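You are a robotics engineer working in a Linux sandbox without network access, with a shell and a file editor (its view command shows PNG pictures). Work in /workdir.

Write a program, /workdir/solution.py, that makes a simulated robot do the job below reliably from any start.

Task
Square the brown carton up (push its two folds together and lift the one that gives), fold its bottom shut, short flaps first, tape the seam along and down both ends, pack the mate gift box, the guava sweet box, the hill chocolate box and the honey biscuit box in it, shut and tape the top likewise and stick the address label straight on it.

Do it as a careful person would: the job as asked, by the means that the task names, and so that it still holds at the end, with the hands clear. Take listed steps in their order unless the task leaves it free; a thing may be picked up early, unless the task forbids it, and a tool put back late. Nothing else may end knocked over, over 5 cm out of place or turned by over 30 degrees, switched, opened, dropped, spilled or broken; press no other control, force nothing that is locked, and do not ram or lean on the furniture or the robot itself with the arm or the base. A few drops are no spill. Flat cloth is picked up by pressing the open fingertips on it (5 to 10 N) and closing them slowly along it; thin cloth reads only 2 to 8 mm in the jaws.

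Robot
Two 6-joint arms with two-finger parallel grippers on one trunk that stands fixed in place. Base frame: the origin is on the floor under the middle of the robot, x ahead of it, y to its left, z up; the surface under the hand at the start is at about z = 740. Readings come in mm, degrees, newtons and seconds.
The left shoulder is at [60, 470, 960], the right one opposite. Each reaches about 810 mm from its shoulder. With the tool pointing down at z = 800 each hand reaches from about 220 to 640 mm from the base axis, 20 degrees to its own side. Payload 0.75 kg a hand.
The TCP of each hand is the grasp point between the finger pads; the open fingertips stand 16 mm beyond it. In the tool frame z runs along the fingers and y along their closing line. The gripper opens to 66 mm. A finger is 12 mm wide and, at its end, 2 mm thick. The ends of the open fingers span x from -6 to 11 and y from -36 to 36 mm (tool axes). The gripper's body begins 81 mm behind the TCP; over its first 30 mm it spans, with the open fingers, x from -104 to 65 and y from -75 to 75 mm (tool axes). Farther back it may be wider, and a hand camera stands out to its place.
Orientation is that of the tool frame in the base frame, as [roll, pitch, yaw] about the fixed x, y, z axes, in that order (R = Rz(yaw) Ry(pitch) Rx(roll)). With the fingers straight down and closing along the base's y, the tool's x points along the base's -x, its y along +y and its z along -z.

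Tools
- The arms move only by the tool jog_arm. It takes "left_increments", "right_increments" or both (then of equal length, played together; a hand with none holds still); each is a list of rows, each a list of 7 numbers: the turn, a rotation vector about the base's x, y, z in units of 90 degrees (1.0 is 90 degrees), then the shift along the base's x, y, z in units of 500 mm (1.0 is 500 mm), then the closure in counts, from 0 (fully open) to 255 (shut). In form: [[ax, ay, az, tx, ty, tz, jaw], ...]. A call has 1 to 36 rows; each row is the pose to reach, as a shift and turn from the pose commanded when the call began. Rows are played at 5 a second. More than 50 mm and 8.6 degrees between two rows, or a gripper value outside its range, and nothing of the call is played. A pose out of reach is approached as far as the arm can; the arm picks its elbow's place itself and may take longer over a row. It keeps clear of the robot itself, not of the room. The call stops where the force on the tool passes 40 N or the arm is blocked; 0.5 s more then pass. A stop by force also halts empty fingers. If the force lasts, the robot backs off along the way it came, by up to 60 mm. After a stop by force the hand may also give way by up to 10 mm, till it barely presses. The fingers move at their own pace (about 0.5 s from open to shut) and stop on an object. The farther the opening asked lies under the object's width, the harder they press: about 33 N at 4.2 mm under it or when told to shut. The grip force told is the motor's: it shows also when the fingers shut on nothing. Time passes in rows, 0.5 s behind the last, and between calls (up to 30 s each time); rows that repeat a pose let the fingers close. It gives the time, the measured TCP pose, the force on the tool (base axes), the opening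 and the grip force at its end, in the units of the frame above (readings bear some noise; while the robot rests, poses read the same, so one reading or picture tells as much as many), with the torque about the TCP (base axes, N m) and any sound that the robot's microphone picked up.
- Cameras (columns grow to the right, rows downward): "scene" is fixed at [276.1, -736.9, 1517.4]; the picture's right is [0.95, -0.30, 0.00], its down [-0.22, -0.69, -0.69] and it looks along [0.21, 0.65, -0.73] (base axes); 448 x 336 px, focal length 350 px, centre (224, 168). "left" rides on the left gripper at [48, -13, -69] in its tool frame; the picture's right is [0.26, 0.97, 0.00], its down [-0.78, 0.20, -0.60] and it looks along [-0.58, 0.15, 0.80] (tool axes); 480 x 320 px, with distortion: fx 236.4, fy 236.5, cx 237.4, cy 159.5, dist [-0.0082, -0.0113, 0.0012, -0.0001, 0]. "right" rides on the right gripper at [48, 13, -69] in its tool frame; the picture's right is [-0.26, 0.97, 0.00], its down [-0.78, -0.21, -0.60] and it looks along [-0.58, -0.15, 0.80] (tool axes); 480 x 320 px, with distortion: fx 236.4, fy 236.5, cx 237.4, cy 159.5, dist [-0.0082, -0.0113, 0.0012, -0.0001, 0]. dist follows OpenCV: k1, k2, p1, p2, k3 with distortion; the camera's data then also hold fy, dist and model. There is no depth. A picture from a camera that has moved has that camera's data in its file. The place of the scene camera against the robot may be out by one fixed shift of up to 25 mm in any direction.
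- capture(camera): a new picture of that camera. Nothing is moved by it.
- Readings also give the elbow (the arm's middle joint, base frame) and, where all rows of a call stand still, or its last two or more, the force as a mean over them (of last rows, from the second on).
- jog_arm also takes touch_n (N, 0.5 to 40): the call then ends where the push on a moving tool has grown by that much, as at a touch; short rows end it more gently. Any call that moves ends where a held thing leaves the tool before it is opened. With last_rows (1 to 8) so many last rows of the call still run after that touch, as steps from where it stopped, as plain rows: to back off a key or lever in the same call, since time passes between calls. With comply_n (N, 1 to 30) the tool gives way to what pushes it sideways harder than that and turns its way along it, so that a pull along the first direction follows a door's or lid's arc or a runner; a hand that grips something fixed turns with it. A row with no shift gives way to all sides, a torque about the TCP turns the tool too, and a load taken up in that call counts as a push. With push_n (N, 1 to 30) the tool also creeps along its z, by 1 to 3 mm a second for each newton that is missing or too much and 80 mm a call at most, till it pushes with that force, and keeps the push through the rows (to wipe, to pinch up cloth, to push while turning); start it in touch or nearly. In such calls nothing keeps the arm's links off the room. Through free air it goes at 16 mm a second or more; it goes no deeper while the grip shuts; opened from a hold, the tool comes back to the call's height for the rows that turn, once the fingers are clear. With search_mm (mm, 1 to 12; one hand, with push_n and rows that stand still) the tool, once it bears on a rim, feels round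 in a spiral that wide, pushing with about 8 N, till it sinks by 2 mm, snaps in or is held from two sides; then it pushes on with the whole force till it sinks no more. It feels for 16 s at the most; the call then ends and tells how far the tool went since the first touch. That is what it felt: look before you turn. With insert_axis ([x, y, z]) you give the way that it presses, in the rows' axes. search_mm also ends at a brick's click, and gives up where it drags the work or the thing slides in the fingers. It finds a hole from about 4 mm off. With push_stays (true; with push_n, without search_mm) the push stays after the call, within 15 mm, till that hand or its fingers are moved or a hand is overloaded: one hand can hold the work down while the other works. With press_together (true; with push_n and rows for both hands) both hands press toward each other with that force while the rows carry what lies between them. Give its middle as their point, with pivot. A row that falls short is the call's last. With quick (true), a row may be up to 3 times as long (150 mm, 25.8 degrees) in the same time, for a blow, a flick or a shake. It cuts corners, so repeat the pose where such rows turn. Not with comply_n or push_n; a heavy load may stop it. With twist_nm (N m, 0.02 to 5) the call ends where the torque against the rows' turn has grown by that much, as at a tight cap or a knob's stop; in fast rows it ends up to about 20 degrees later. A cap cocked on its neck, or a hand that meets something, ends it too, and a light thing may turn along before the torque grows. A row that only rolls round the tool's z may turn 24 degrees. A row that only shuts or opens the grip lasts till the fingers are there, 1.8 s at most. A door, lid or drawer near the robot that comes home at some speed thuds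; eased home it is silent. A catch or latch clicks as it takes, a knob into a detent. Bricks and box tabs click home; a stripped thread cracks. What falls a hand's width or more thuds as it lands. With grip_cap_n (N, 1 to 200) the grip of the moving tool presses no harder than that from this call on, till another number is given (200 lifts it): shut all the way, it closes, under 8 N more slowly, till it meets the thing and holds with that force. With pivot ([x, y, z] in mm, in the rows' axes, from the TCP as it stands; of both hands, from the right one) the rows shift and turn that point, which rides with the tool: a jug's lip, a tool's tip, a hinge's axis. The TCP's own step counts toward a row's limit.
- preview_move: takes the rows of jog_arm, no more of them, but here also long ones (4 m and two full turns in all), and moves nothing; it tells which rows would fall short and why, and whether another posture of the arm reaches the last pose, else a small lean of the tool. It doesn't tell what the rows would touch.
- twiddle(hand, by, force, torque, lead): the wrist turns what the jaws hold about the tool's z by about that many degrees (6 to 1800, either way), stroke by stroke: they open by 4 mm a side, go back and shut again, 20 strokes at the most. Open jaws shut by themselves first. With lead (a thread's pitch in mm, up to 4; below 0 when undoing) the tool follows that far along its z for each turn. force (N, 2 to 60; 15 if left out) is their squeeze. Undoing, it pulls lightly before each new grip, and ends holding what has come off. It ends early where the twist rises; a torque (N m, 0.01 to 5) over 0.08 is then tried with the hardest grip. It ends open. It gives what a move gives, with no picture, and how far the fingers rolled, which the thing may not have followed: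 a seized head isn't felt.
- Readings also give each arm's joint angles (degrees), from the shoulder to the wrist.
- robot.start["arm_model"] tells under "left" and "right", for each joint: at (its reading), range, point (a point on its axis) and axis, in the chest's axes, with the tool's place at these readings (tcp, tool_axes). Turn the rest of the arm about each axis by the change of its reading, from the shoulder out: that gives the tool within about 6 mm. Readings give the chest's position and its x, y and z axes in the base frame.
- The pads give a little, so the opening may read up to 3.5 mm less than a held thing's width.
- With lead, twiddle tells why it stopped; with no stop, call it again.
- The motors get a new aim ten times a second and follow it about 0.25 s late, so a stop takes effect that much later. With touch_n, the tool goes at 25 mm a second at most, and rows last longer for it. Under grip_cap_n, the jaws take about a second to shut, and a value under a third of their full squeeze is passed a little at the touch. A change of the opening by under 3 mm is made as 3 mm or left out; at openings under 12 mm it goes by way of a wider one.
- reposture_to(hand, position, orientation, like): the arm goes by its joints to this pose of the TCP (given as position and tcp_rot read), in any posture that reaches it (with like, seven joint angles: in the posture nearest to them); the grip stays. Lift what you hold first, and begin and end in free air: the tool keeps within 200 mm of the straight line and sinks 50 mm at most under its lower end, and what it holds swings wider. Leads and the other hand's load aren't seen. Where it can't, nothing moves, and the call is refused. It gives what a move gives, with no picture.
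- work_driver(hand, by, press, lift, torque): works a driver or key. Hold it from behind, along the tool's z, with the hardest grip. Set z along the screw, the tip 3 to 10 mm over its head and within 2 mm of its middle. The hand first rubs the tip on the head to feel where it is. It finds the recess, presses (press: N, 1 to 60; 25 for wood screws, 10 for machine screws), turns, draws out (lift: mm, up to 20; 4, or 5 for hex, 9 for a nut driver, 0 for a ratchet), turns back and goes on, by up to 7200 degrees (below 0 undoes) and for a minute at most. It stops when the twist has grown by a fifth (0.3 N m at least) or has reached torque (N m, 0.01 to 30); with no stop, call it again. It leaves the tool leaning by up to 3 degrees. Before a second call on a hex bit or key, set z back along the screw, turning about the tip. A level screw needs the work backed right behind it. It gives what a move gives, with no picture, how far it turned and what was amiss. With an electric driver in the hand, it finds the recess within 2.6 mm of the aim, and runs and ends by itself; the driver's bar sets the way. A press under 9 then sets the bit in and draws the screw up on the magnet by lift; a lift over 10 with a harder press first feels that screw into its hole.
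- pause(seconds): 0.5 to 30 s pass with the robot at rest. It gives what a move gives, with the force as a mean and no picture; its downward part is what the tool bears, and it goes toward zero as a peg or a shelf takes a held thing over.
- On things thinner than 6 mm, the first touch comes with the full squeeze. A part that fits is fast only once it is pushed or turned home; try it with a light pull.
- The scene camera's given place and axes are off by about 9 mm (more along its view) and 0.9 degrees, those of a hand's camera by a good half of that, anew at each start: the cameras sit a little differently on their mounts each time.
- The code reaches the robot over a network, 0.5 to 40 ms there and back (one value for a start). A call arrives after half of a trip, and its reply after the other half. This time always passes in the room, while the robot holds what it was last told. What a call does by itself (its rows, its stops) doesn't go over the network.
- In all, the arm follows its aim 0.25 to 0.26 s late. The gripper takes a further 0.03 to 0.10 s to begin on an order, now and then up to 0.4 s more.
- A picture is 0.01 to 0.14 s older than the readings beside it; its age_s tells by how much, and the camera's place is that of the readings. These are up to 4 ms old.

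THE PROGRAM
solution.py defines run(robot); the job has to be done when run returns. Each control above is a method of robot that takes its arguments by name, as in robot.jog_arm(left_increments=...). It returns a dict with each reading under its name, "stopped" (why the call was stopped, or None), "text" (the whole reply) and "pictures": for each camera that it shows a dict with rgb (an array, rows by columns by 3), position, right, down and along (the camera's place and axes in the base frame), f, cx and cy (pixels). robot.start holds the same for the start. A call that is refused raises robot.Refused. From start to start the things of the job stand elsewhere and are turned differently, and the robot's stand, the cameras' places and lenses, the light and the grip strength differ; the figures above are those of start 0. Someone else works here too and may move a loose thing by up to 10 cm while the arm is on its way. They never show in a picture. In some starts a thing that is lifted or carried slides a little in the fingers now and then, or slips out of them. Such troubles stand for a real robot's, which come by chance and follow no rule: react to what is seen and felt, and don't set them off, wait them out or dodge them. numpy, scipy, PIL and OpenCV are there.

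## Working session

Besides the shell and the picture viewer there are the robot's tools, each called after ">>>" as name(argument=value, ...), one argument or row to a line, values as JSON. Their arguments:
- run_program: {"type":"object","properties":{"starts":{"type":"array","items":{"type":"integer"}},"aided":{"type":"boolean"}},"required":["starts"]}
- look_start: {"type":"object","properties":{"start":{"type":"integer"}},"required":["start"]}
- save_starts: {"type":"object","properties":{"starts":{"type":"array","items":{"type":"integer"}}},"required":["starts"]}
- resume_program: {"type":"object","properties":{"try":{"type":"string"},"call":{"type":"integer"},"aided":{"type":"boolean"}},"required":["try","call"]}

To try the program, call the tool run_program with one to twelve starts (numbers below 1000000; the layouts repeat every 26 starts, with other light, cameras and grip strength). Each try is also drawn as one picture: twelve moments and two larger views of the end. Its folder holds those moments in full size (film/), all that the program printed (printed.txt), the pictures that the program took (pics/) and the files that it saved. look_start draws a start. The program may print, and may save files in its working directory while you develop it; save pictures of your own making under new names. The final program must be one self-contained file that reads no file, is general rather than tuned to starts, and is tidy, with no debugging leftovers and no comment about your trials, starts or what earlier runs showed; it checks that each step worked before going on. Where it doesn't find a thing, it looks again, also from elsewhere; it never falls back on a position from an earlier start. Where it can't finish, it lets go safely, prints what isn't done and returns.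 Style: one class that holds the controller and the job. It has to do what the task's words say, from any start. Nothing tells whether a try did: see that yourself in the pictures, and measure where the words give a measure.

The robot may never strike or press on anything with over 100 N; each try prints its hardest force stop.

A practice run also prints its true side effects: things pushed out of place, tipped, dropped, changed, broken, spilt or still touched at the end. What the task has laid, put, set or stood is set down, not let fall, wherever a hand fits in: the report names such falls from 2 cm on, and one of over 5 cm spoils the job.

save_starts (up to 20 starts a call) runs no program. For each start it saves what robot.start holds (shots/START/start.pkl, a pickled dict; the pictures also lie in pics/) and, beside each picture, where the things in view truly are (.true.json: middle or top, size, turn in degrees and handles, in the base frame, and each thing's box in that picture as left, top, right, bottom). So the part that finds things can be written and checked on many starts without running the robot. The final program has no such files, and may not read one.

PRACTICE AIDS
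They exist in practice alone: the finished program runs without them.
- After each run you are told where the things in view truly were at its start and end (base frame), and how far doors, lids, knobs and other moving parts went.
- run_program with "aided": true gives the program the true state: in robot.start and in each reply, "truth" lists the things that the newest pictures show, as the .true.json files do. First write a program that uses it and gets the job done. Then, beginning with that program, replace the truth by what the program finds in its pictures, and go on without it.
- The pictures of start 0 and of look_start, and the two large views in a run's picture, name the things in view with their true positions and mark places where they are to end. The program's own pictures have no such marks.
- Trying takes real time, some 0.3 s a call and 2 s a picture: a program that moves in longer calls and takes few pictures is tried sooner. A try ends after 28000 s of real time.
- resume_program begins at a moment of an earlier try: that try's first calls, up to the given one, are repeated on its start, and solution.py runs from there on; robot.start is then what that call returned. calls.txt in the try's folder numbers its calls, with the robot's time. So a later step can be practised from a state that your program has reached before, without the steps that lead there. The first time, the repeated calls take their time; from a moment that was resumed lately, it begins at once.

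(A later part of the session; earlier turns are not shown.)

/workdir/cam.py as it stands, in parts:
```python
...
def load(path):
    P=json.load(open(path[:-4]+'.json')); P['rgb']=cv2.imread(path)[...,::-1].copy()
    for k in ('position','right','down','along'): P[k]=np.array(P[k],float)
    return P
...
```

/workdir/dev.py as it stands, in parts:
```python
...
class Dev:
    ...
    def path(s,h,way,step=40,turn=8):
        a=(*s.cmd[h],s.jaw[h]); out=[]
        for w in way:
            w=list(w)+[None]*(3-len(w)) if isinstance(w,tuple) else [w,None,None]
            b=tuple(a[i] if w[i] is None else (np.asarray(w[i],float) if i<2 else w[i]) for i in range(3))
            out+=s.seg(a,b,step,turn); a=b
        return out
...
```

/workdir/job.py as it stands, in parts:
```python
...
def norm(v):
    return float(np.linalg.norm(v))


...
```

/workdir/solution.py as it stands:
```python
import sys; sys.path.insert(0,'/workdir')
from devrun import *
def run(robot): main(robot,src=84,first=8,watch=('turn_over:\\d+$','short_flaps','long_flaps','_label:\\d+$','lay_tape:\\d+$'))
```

View /workdir/view/a.png

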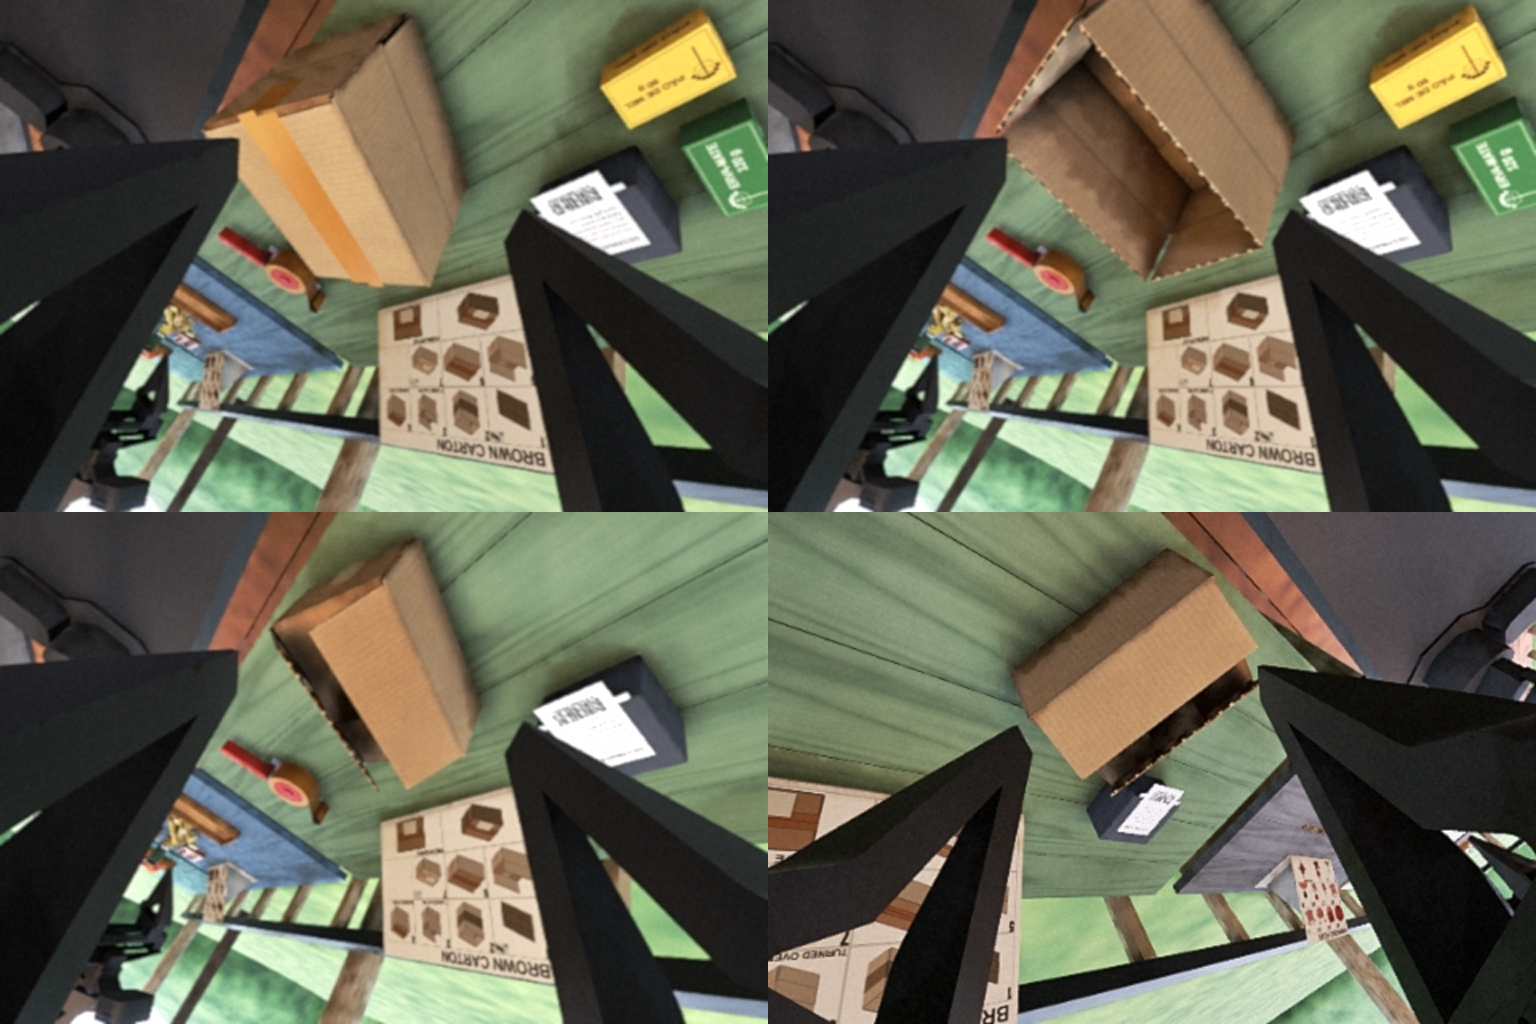

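View /workdir/view/b.png

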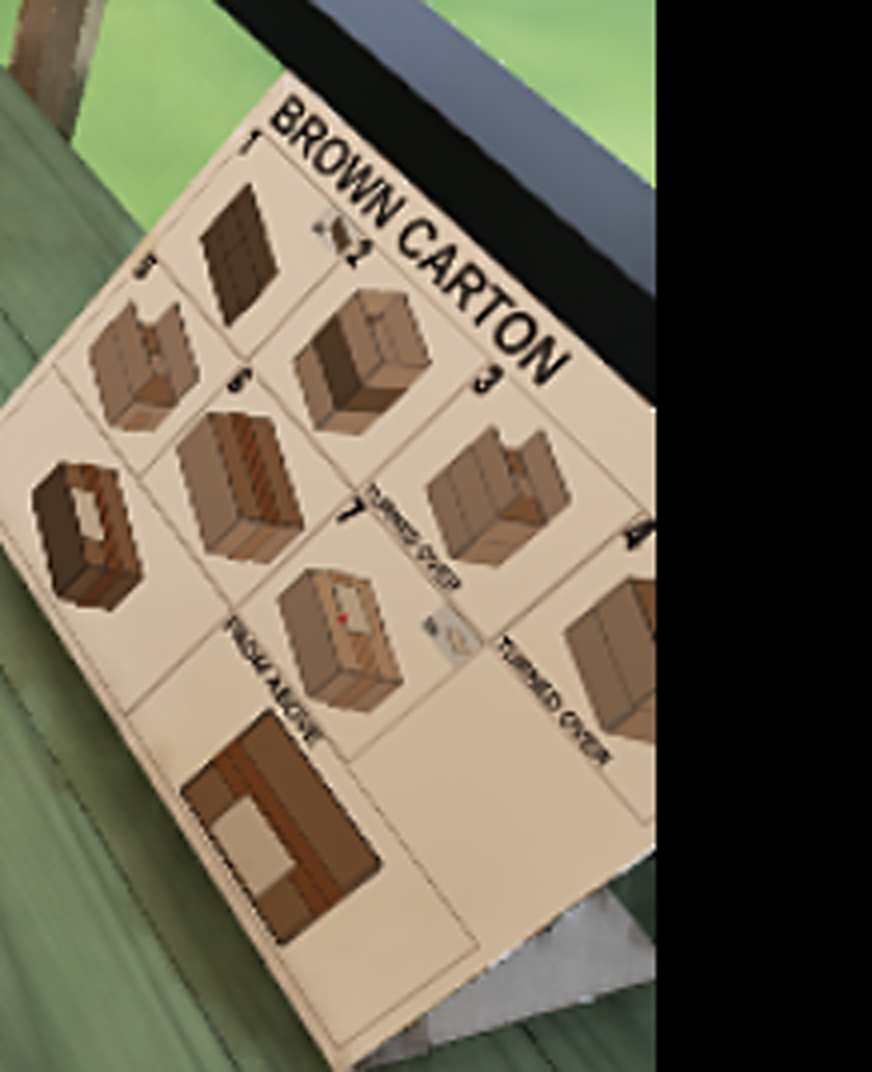

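```bash
cd /workdir; grep -h "==" runs/08[4-8]_start0/printed.txt; uptime; nproc; ps aux --sort=-%cpu | head -5; python3 - <<'E'
import os,glob
R='runs/088_start0/'
L=sorted((os.path.getmtime(f),os.path.basename(f)) for f in glob.glob(R+'p*.png'))
print([(n,round(t-L[0][0])) for t,n in L])
E
head -5 runs/088_start0/calls.txt
```

```text
== step 5 fold the short bottom flaps: call 101, sim 119, wall 0
== step 6 trap the short bottom flaps: call 114, sim 134, wall 63
== step 7 fold the long bottom flaps: call 118, sim 147, wall 118
== step 8 tape the bottom: call 123, sim 159, wall 161
== step 9 turn it over: call 176, sim 229, wall 447
== step 10 pack the boxes: call 192, sim 251, wall 531
== step 8 tape the bottom: call 123, sim 159, wall 0
== step 8 tape the bottom: call 123, sim 159, wall 0
== step 9 turn it over: call 157, sim 230, wall 238
== step 10 pack the boxes: call 187, sim 256, wall 368
== end: call 250, sim 330, wall 594 {'jog_arm': 560, 'capture': 29}
== step 8 tape the bottom: call 123, sim 159, wall 0
== step 9 turn it over: call 198, sim 278, wall 414
== end: call 239, sim 308, wall 547 {'jog_arm': 525, 'capture': 20}
== step 8 tape the bottom: call 123, sim 159, wall 0
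== step 9 turn it over: call 161, sim 230, wall 368
== step 10 pack the boxes: call 185, sim 259, wall 568
== step 11 fold the short top flaps: call 235, sim 334, wall 950
== step 12 trap the short top flaps: call 261, sim 350, wall 1136
== step 13 fold the long top flaps: call 271, sim 365, wall 1293
== step 14 tape the top: call 279, sim 377, wall 1419
    check(k); say('== step %d %s: call %d, sim %.0f, wall %.0f'%(k,steps[k][0],link.n,j.now['time_s'],time.time()-t0)); steps[k][1]()
 20:36:35 up 12:01,  0 users,  load average: 0.08, 0.04, 0.01
2
USER       PID %CPU %MEM    VSZ   RSS TTY      STAT START   TIME COMMAND
root         1  0.2  0.3  67068 14384 ?        S<Ll 08:34   1:30 /process_api --firecracker-init --addr 0.0.0.0:2024 --max-ws-buffer-size 32768 --block-local-connections --log-vsock-port 5002 --control-vsock-port 5001 --listen-vsock-port 2024 --tcp-readiness-only --auth-required
root     14089  0.1  0.0      0     0 ?        I    20:34   0:00 [kdamond.0]
root     13001  0.0  0.0      0     0 ?        I    18:44   0:00 [kworker/0:0-virtio_vsock]
[('p134.png', 0), ('p140.png', 75), ('p142.png', 87), ('p153.png', 217), ('p182.png', 495), ('p237.png', 898), ('p239.png', 905), ('p241.png', 918), ('p243.png', 956), ('p245.png', 968), ('p247.png', 981), ('p249.png', 994), ('p251.png', 1007), ('p253.png', 1019), ('p255.png', 1036), ('p257.png', 1048), ('p259.png', 1062), ('p261.png', 1073), ('p263.png', 1114), ('p265.png', 1125), ('p267.png', 1151), ('p269.png', 1185), ('p271.png', 1229), ('p273.png', 1285), ('p275.png', 1339), ('p277.png', 1351), ('p290.png', 1541), ('p296.png', 1703), ('p298.png', 1724), ('p308.png', 1959), ('p312.png', 2037), ('p318.png', 2179), ('p320.png', 2201), ('p331.png', 2440), ('p335.png', 2509), ('p341.png', 2661), ('p343.png', 2683),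 ('p356.png', 2949)]
1 1.5 s jog_arm
2 1.5 s capture
3 1.6 s capture
4 3.4 s jog_arm
5 3.4 s capture
```

```bash
cd /workdir; grep -l -i "at_label\|peel\|def lab" runs/0[0-7]*/solution.py | tr '\n' ' '; echo; for r in $(grep -l -i "label" runs/0[0-7]*/solution.py | xargs -n1 dirname); do echo $r $(ls $r/*.png | wc -l); done
```

```text
runs/064_start13/solution.py runs/065_start13/solution.py 
runs/063_start13 3
runs/064_start13 12
runs/065_start13 17
```

```bash
cd /workdir; cat runs/065_start13/solution.py | cut -c1-220 | head -70; ls runs/065_start13 runs/064_start13 | tr '\n' ' '; python3 - <<'E'
import glob,cv2,numpy as np
F=[f for f in sorted(glob.glob('runs/065_start13/*.png')) if 'film' not in f]
ims=[]
for f in F:
    i=cv2.imread(f)
    if i.shape[1]==448: i=i[40:220,110:380]
    i=cv2.resize(i,(390,260)); cv2.putText(i,f.split('/')[-1],(3,14),0,.5,(0,255,255),1); ims.append(i)
while len(ims)%4: ims.append(ims[0]*0)
cv2.imwrite('view/a.png',np.vstack([np.hstack(ims[k:k+4]) for k in range(0,len(ims),4)]))
E
```

```text
import sys; sys.path.insert(0,'/workdir')
from dev import *
def run(robot):
    d=Dev(robot,(64,215)); d.lax=1
    h='left'
    c,n=A(389,-44,929),Rz(96)@X; l=np.cross(Z,n); B=np.array([l,n,Z])
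    def lab(L,yaw,tau=20,back=0,dz=0,j=255,off=50):
        f=Rz(yaw)@X; g=np.cross(Z,f); a=Rz(yaw-off)@X; t=np.radians(tau)
        R=frame(a*np.cos(t)-Z*np.sin(t),x=np.cross(a,Z))
        return L-45*f+18*g+Z*dz-a*back-R@A(0,0,16),R,j
    def st(t):
        d.cap('scene',t); d.cap('right','r'+t); t_=d.truth.get('address label'); print('#%d'%d.n,t,B@(d.tip(h,A(0,0,16))-c),d.F(h),B@(A(*t_['centre'])-c),t_['yaw'],t_['tilt'],t_['foot_top_z'],'R',B@(d.tip('right',A(0,0,1
    def rub(s,z,j=80):
        R=frame(-Z+n*0.55,y=n); R=frame(-Z+n*0.55,x=-Z); return c+l*s+n*36+Z*z-R@A(0,0,16),R,j
    L=c+n*40
    d.go('right',d.c('right')+Z*200,quiet=True); d.jgo('right',*rub(-30,110),quiet=True)
    d.go(h,d.c(h)+Z*50,lab(L-l*12,4,dz=85),quiet=True); st('a0')
    d.go(h,lab(L-l*10,4,dz=45),step=8,quiet=True); st('a1')
    d.go(h,lab(L,4,dz=14),step=6,quiet=True); st('a2')
    d.go('right',rub(-20,20),quiet=True); d.go('right',rub(-20,-8),step=6,hold=2,quiet=True); st('a3')
    d.go('right',rub(-45,-8),rub(15,-8),step=8,quiet=True); st('a4')
    d.grip(h,200,quiet=True); st('a5')
    d.go(h,lab(L,4,dz=14,back=40,j=200),step=6,quiet=True); st('a6')
    d.go(h,lab(L,4,dz=60,back=100,j=200),step=20,quiet=True)
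    d.go('right',rub(55,-8),step=8,quiet=True); d.go('right',rub(55,100),quiet=True); st('a7')
runs/064_start13: a0.png a1.png a2.png b0.png b1.png b2.png b3.png c0.png c1.png c2.png c3.png calls.txt film film.png pics printed.txt solution.py state.pkl  runs/065_start13: a0.png a1.png a2.png a3.png a4.png a5.png a6.png a7.png calls.txt film film.png pics printed.txt ra0.png ra1.png ra2.png ra3.png ra4.png ra5.png ra6.png ra7.png solution.py state.pkl 
```

View /workdir/view/a.png

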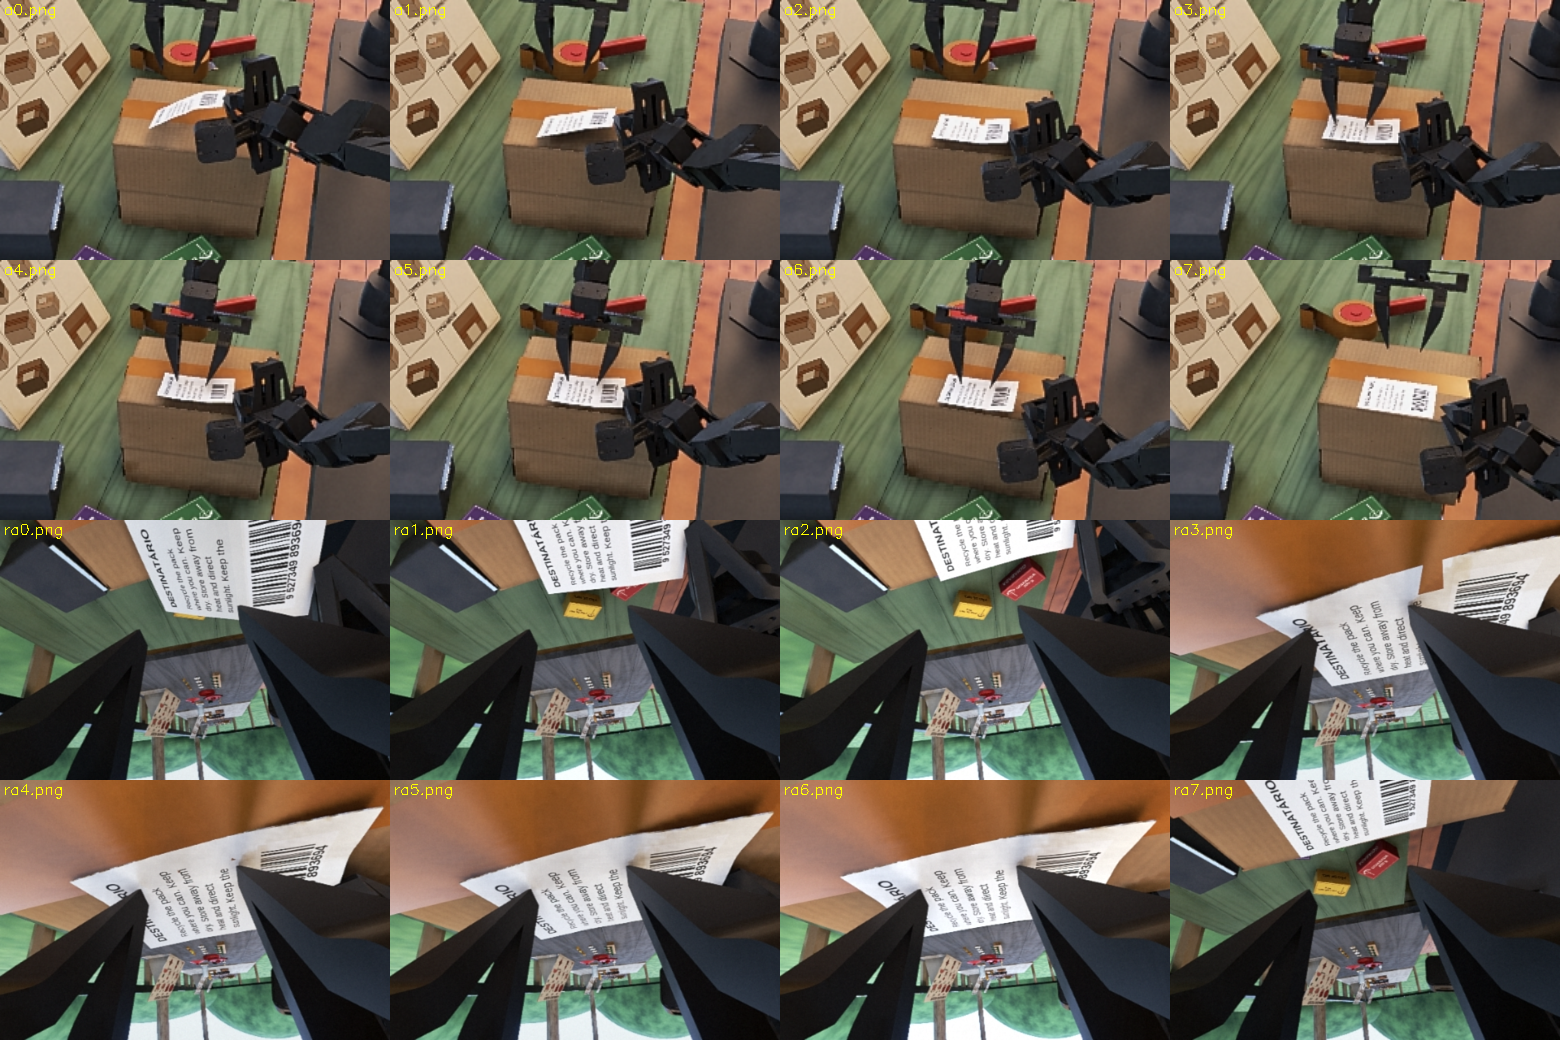

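```bash
cd /workdir; cat runs/064_start13/solution.py | cut -c1-240 | tail -32; cut -c1-260 runs/064_start13/printed.txt | tail -20; cut -c1-260 runs/065_start13/printed.txt | tail -12
```

```text
import sys; sys.path.insert(0,'/workdir')
from dev import *
def run(robot):
    d=Dev(robot,(61,192)); d.lax=1
    h='left'
    L=A(613,115,815)
    def lab(L,yaw,tau=20,back=0,dz=0,j=255,off=50):
        f=Rz(yaw)@X; g=np.cross(Z,f); a=Rz(yaw-off)@X; t=np.radians(tau)
        R=frame(a*np.cos(t)-Z*np.sin(t),x=np.cross(a,Z))
        return L-45*f+18*g+Z*dz-a*back-R@A(0,0,16),R,j
    def st(t):
        d.cap(h,t); d.show(h,t); print('    ',d.truth.get('address label'))
    d.go(h,d.c(h)+A(0,60,60),quiet=True)
    d.repost(h,*lab(L,14,back=60,dz=40)[:2],flip=True); d.go(h,lab(L,14,back=45,j=130),quiet=True); d.settle({h:lab(L,14,back=45)[:2]},n=2); st('a0')
    d.go(h,d.c(h)+Rz(-36)@X*45,step=10,quiet=True); d.settle({h:lab(L,14)[:2]},n=1); st('a1')
    d.grip(h,255,n=4,quiet=True); st('a2')
    f=Rz(14)@X; c0=d.c(h)
    for k,(b,z) in enumerate(((10,20),(20,50),(40,90),(80,160))):
        d.go(h,c0-f*b+Z*z,step=8,hold=1,quiet=True); st('b%d'%k); d.cap('scene','c%d'%k)
#194 repost l p [501.8 164.7 855.4] e [-2.5 -1.  -5.1] [ 0.7  0.3 -0.1] F [ 0.7 -1.4  2.1] w 66.0 q [ 34  31 120  -3 -40  91]
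#198 a0 l p [516.5 157.  816.8] e [ -8.2   2.4 -20.9] [ 1.4  2.2 -0.1] F [-1.7 -0.3 -4.4] w 32.0 q [ 34  39 115  -3 -44  91]
     {'name': 'address label', 'centre': [613.0, 115.0, 815.0], 'size': [76.0, 114.0, 0.0], 'yaw': -76.0, 'tilt': 0, 'foot_top_z': [814.0, 816.0]}
#201 a1 l p [554.5 130.9 822.1] e [-3.7  3.5 -9.7] [ 0.8  0.9 -0.1] F [-2.5  1.6  2.9] w 32.0 q [ 34  43 104  -3 -37  92]
     {'name': 'address label', 'centre': [613.0, 115.0, 815.0], 'size': [76.0, 114.0, 0.0], 'yaw': -76.0, 'tilt': 0, 'foot_top_z': [814.0, 816.0]}
#203 a2 l p [556.  130.2 824.8] e [-2.2  2.8 -7. ] [0.3 0.7 0.3] F [-3.7  3.1  4.4] w 1.6 q [ 34  43 104  -3 -38  92]
     {'name': 'address label', 'centre': [614.0, 114.0, 821.0], 'size': [76.0, 114.0, 0.0], 'yaw': -75.0, 'tilt': 15, 'foot_top_z': [810.0, 832.0]}
#205 b0 l p [548.3 130.6 834.4] e [ -0.2   5.7 -17.4] [0.8 1.5 0.7] F [ 5.7 -2.5 -3.8] w 0.0 q [ 35  40 106  -1 -36  91]
     {'name': 'address label', 'centre': [607.0, 117.0, 824.0], 'size': [76.0, 114.0, 0.0], 'yaw': -75.0, 'tilt': 17, 'foot_top_z': [815.0, 834.0]}
#208 b1 l p [538.2 127.6 861. ] e [ -0.6   5.1 -20.8] [1.  1.9 0.6] F [ 5.5 -2.3 -4.8] w 0.0 q [ 36  35 108   0 -33  90]
     {'name': 'address label', 'centre': [595.0, 118.0, 838.0], 'size': [76.0, 114.0, 0.0], 'yaw': -75.0, 'tilt': 23, 'foot_top_z': [815.0, 861.0]}
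#211 b2 l p [519.8 121.7 903. ] e [  0.4   4.  -18.8] [1.  1.7 0.5] F [ 6.1 -2.7 -5.4] w 0.0 q [ 38  28 111   5 -29  87]
     {'name': 'address label', 'centre': [572.0, 114.0, 871.0], 'size': [76.0, 114.0, 0.0], 'yaw': -74.0, 'tilt': 32, 'foot_top_z': [838.0, 904.0]}
#214 b3 l p [481.4 109.9 974.9] e [  0.9   1.9 -16.9] [1.  1.6 0.5] F [ 5.6 -3.6 -4. ] w 0.0 q [ 43  15 114  21 -20  73]
     {'name': 'address label', 'centre': [534.0, 104.0, 944.0], 'size': [76.0, 114.0, 0.0], 'yaw': -74.0, 'tilt': 32, 'foot_top_z': [911.0, 977.0]}
#220 a0 [32.1 59.8 72.9] [ 2.8 -6.1 -1.4] [-7.3 50.5 50. ] -85.0 34 [945.0, 1013.0] R [-29.8  34.9 104.7] [-5.8 -7.8 -2.1]
#223 a1 [32.4 61.7 39.4] [ 0.5 -0.3  2.8] [-10.2  49.2  24. ] -85.0 25 [929.0, 978.0] R [-29.9  35.  104.8] [-5.9 -5.6 -2.4]
#226 a2 [40.6 61.1 10.8] [1.8 0.2 4.2] [-2.7 45.  10. ] -85.0 17 [929.0, 949.0] R [-30.   35.1 104.8] [-5.5 -5.1 -2.1]
#230 a3 [40.9 61.3 10.1] [-0.8  1.9  4.5] [-2.8 46.  10. ] -84.0 18 [929.0, 949.0] R [-24.4  35.2   5.3] [ 2.2 -0.8 14.1]
#233 a4 [48.1 58.1  9.4] [ 0.5 -1.7  1.9] [ 4.7 41.7  9. ] -84.0 18 [928.0, 948.0] R [-6.7 28.3  6.2] [ 9.9  3.9 10.3]
#236 a5 [47.4 58.  11.1] [-1.4 -0.1  4.4] [ 5.5 43.8  5. ] -85.0 9 [928.0, 940.0] R [-5.8 28.6  5.8] [ 9.2  3.6 11.8]
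#239 a6 [64.2 91.9  8.7] [ 3.8 -5.1  1.1] [ 8.  48.1  5. ] -88.0 8 [928.0, 939.0] R [ 0.  33.5  5.5] [ 5.7  3.9 11.1]
#244 a7 [104.  139.5  50.5] [ 2.6 -4.6 -3.4] [53.6 44.8  0. ] -87.0 0 [929.0, 929.0] R [53.6 34.1 82.7] [ 0.   0.5 -2.5]
```

```bash
cd /workdir; ls runs/*/v0*.pkl | wc -l; python3 - <<'E'
import pickle,cv2,numpy as np,glob,sys
sys.path.insert(0,'/workdir')
best=[]
for f in glob.glob('runs/*/v*.pkl'):
    v=pickle.load(open(f,'rb')); s=v['shot']
    p=np.array(s['position']); d=np.array([700,-290,830.])-p; r=np.linalg.norm(d)
    x,y,z=d@np.array(s['right']),d@np.array(s['down']),d@np.array(s['along'])
    if z>0 and abs(x/z)<.7 and abs(y/z)<.45: best.append((r,f))
best.sort(); print(best[:8])
ims=[cv2.resize(pickle.load(open(f,'rb'))['shot']['rgb'][...,::-1],None,fx=1.6,fy=1.6,interpolation=cv2.INTER_CUBIC) for r,f in best[:12:3]]
cv2.imwrite('view/a.png',np.vstack([np.hstack(ims[:2]),np.hstack(ims[2:])]))
E
```

```text
139
[(np.float64(537.1514683960196), 'runs/077_start0/v093.pkl'), (np.float64(538.9237515641707), 'runs/080_start0/v132.pkl'), (np.float64(539.152575807628), 'runs/074_start0/v066.pkl'), (np.float64(539.5438814406108), 'runs/087_start0/v239.pkl'), (np.float64(539.5450490922885), 'runs/074_start0/v039.pkl'), (np.float64(539.5723769801416), 'runs/079_start0/v054.pkl'), (np.float64(539.6206537930142), 'runs/077_start0/v055.pkl'), (np.float64(539.6225069435113), 'runs/077_start0/v102.pkl')]
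```

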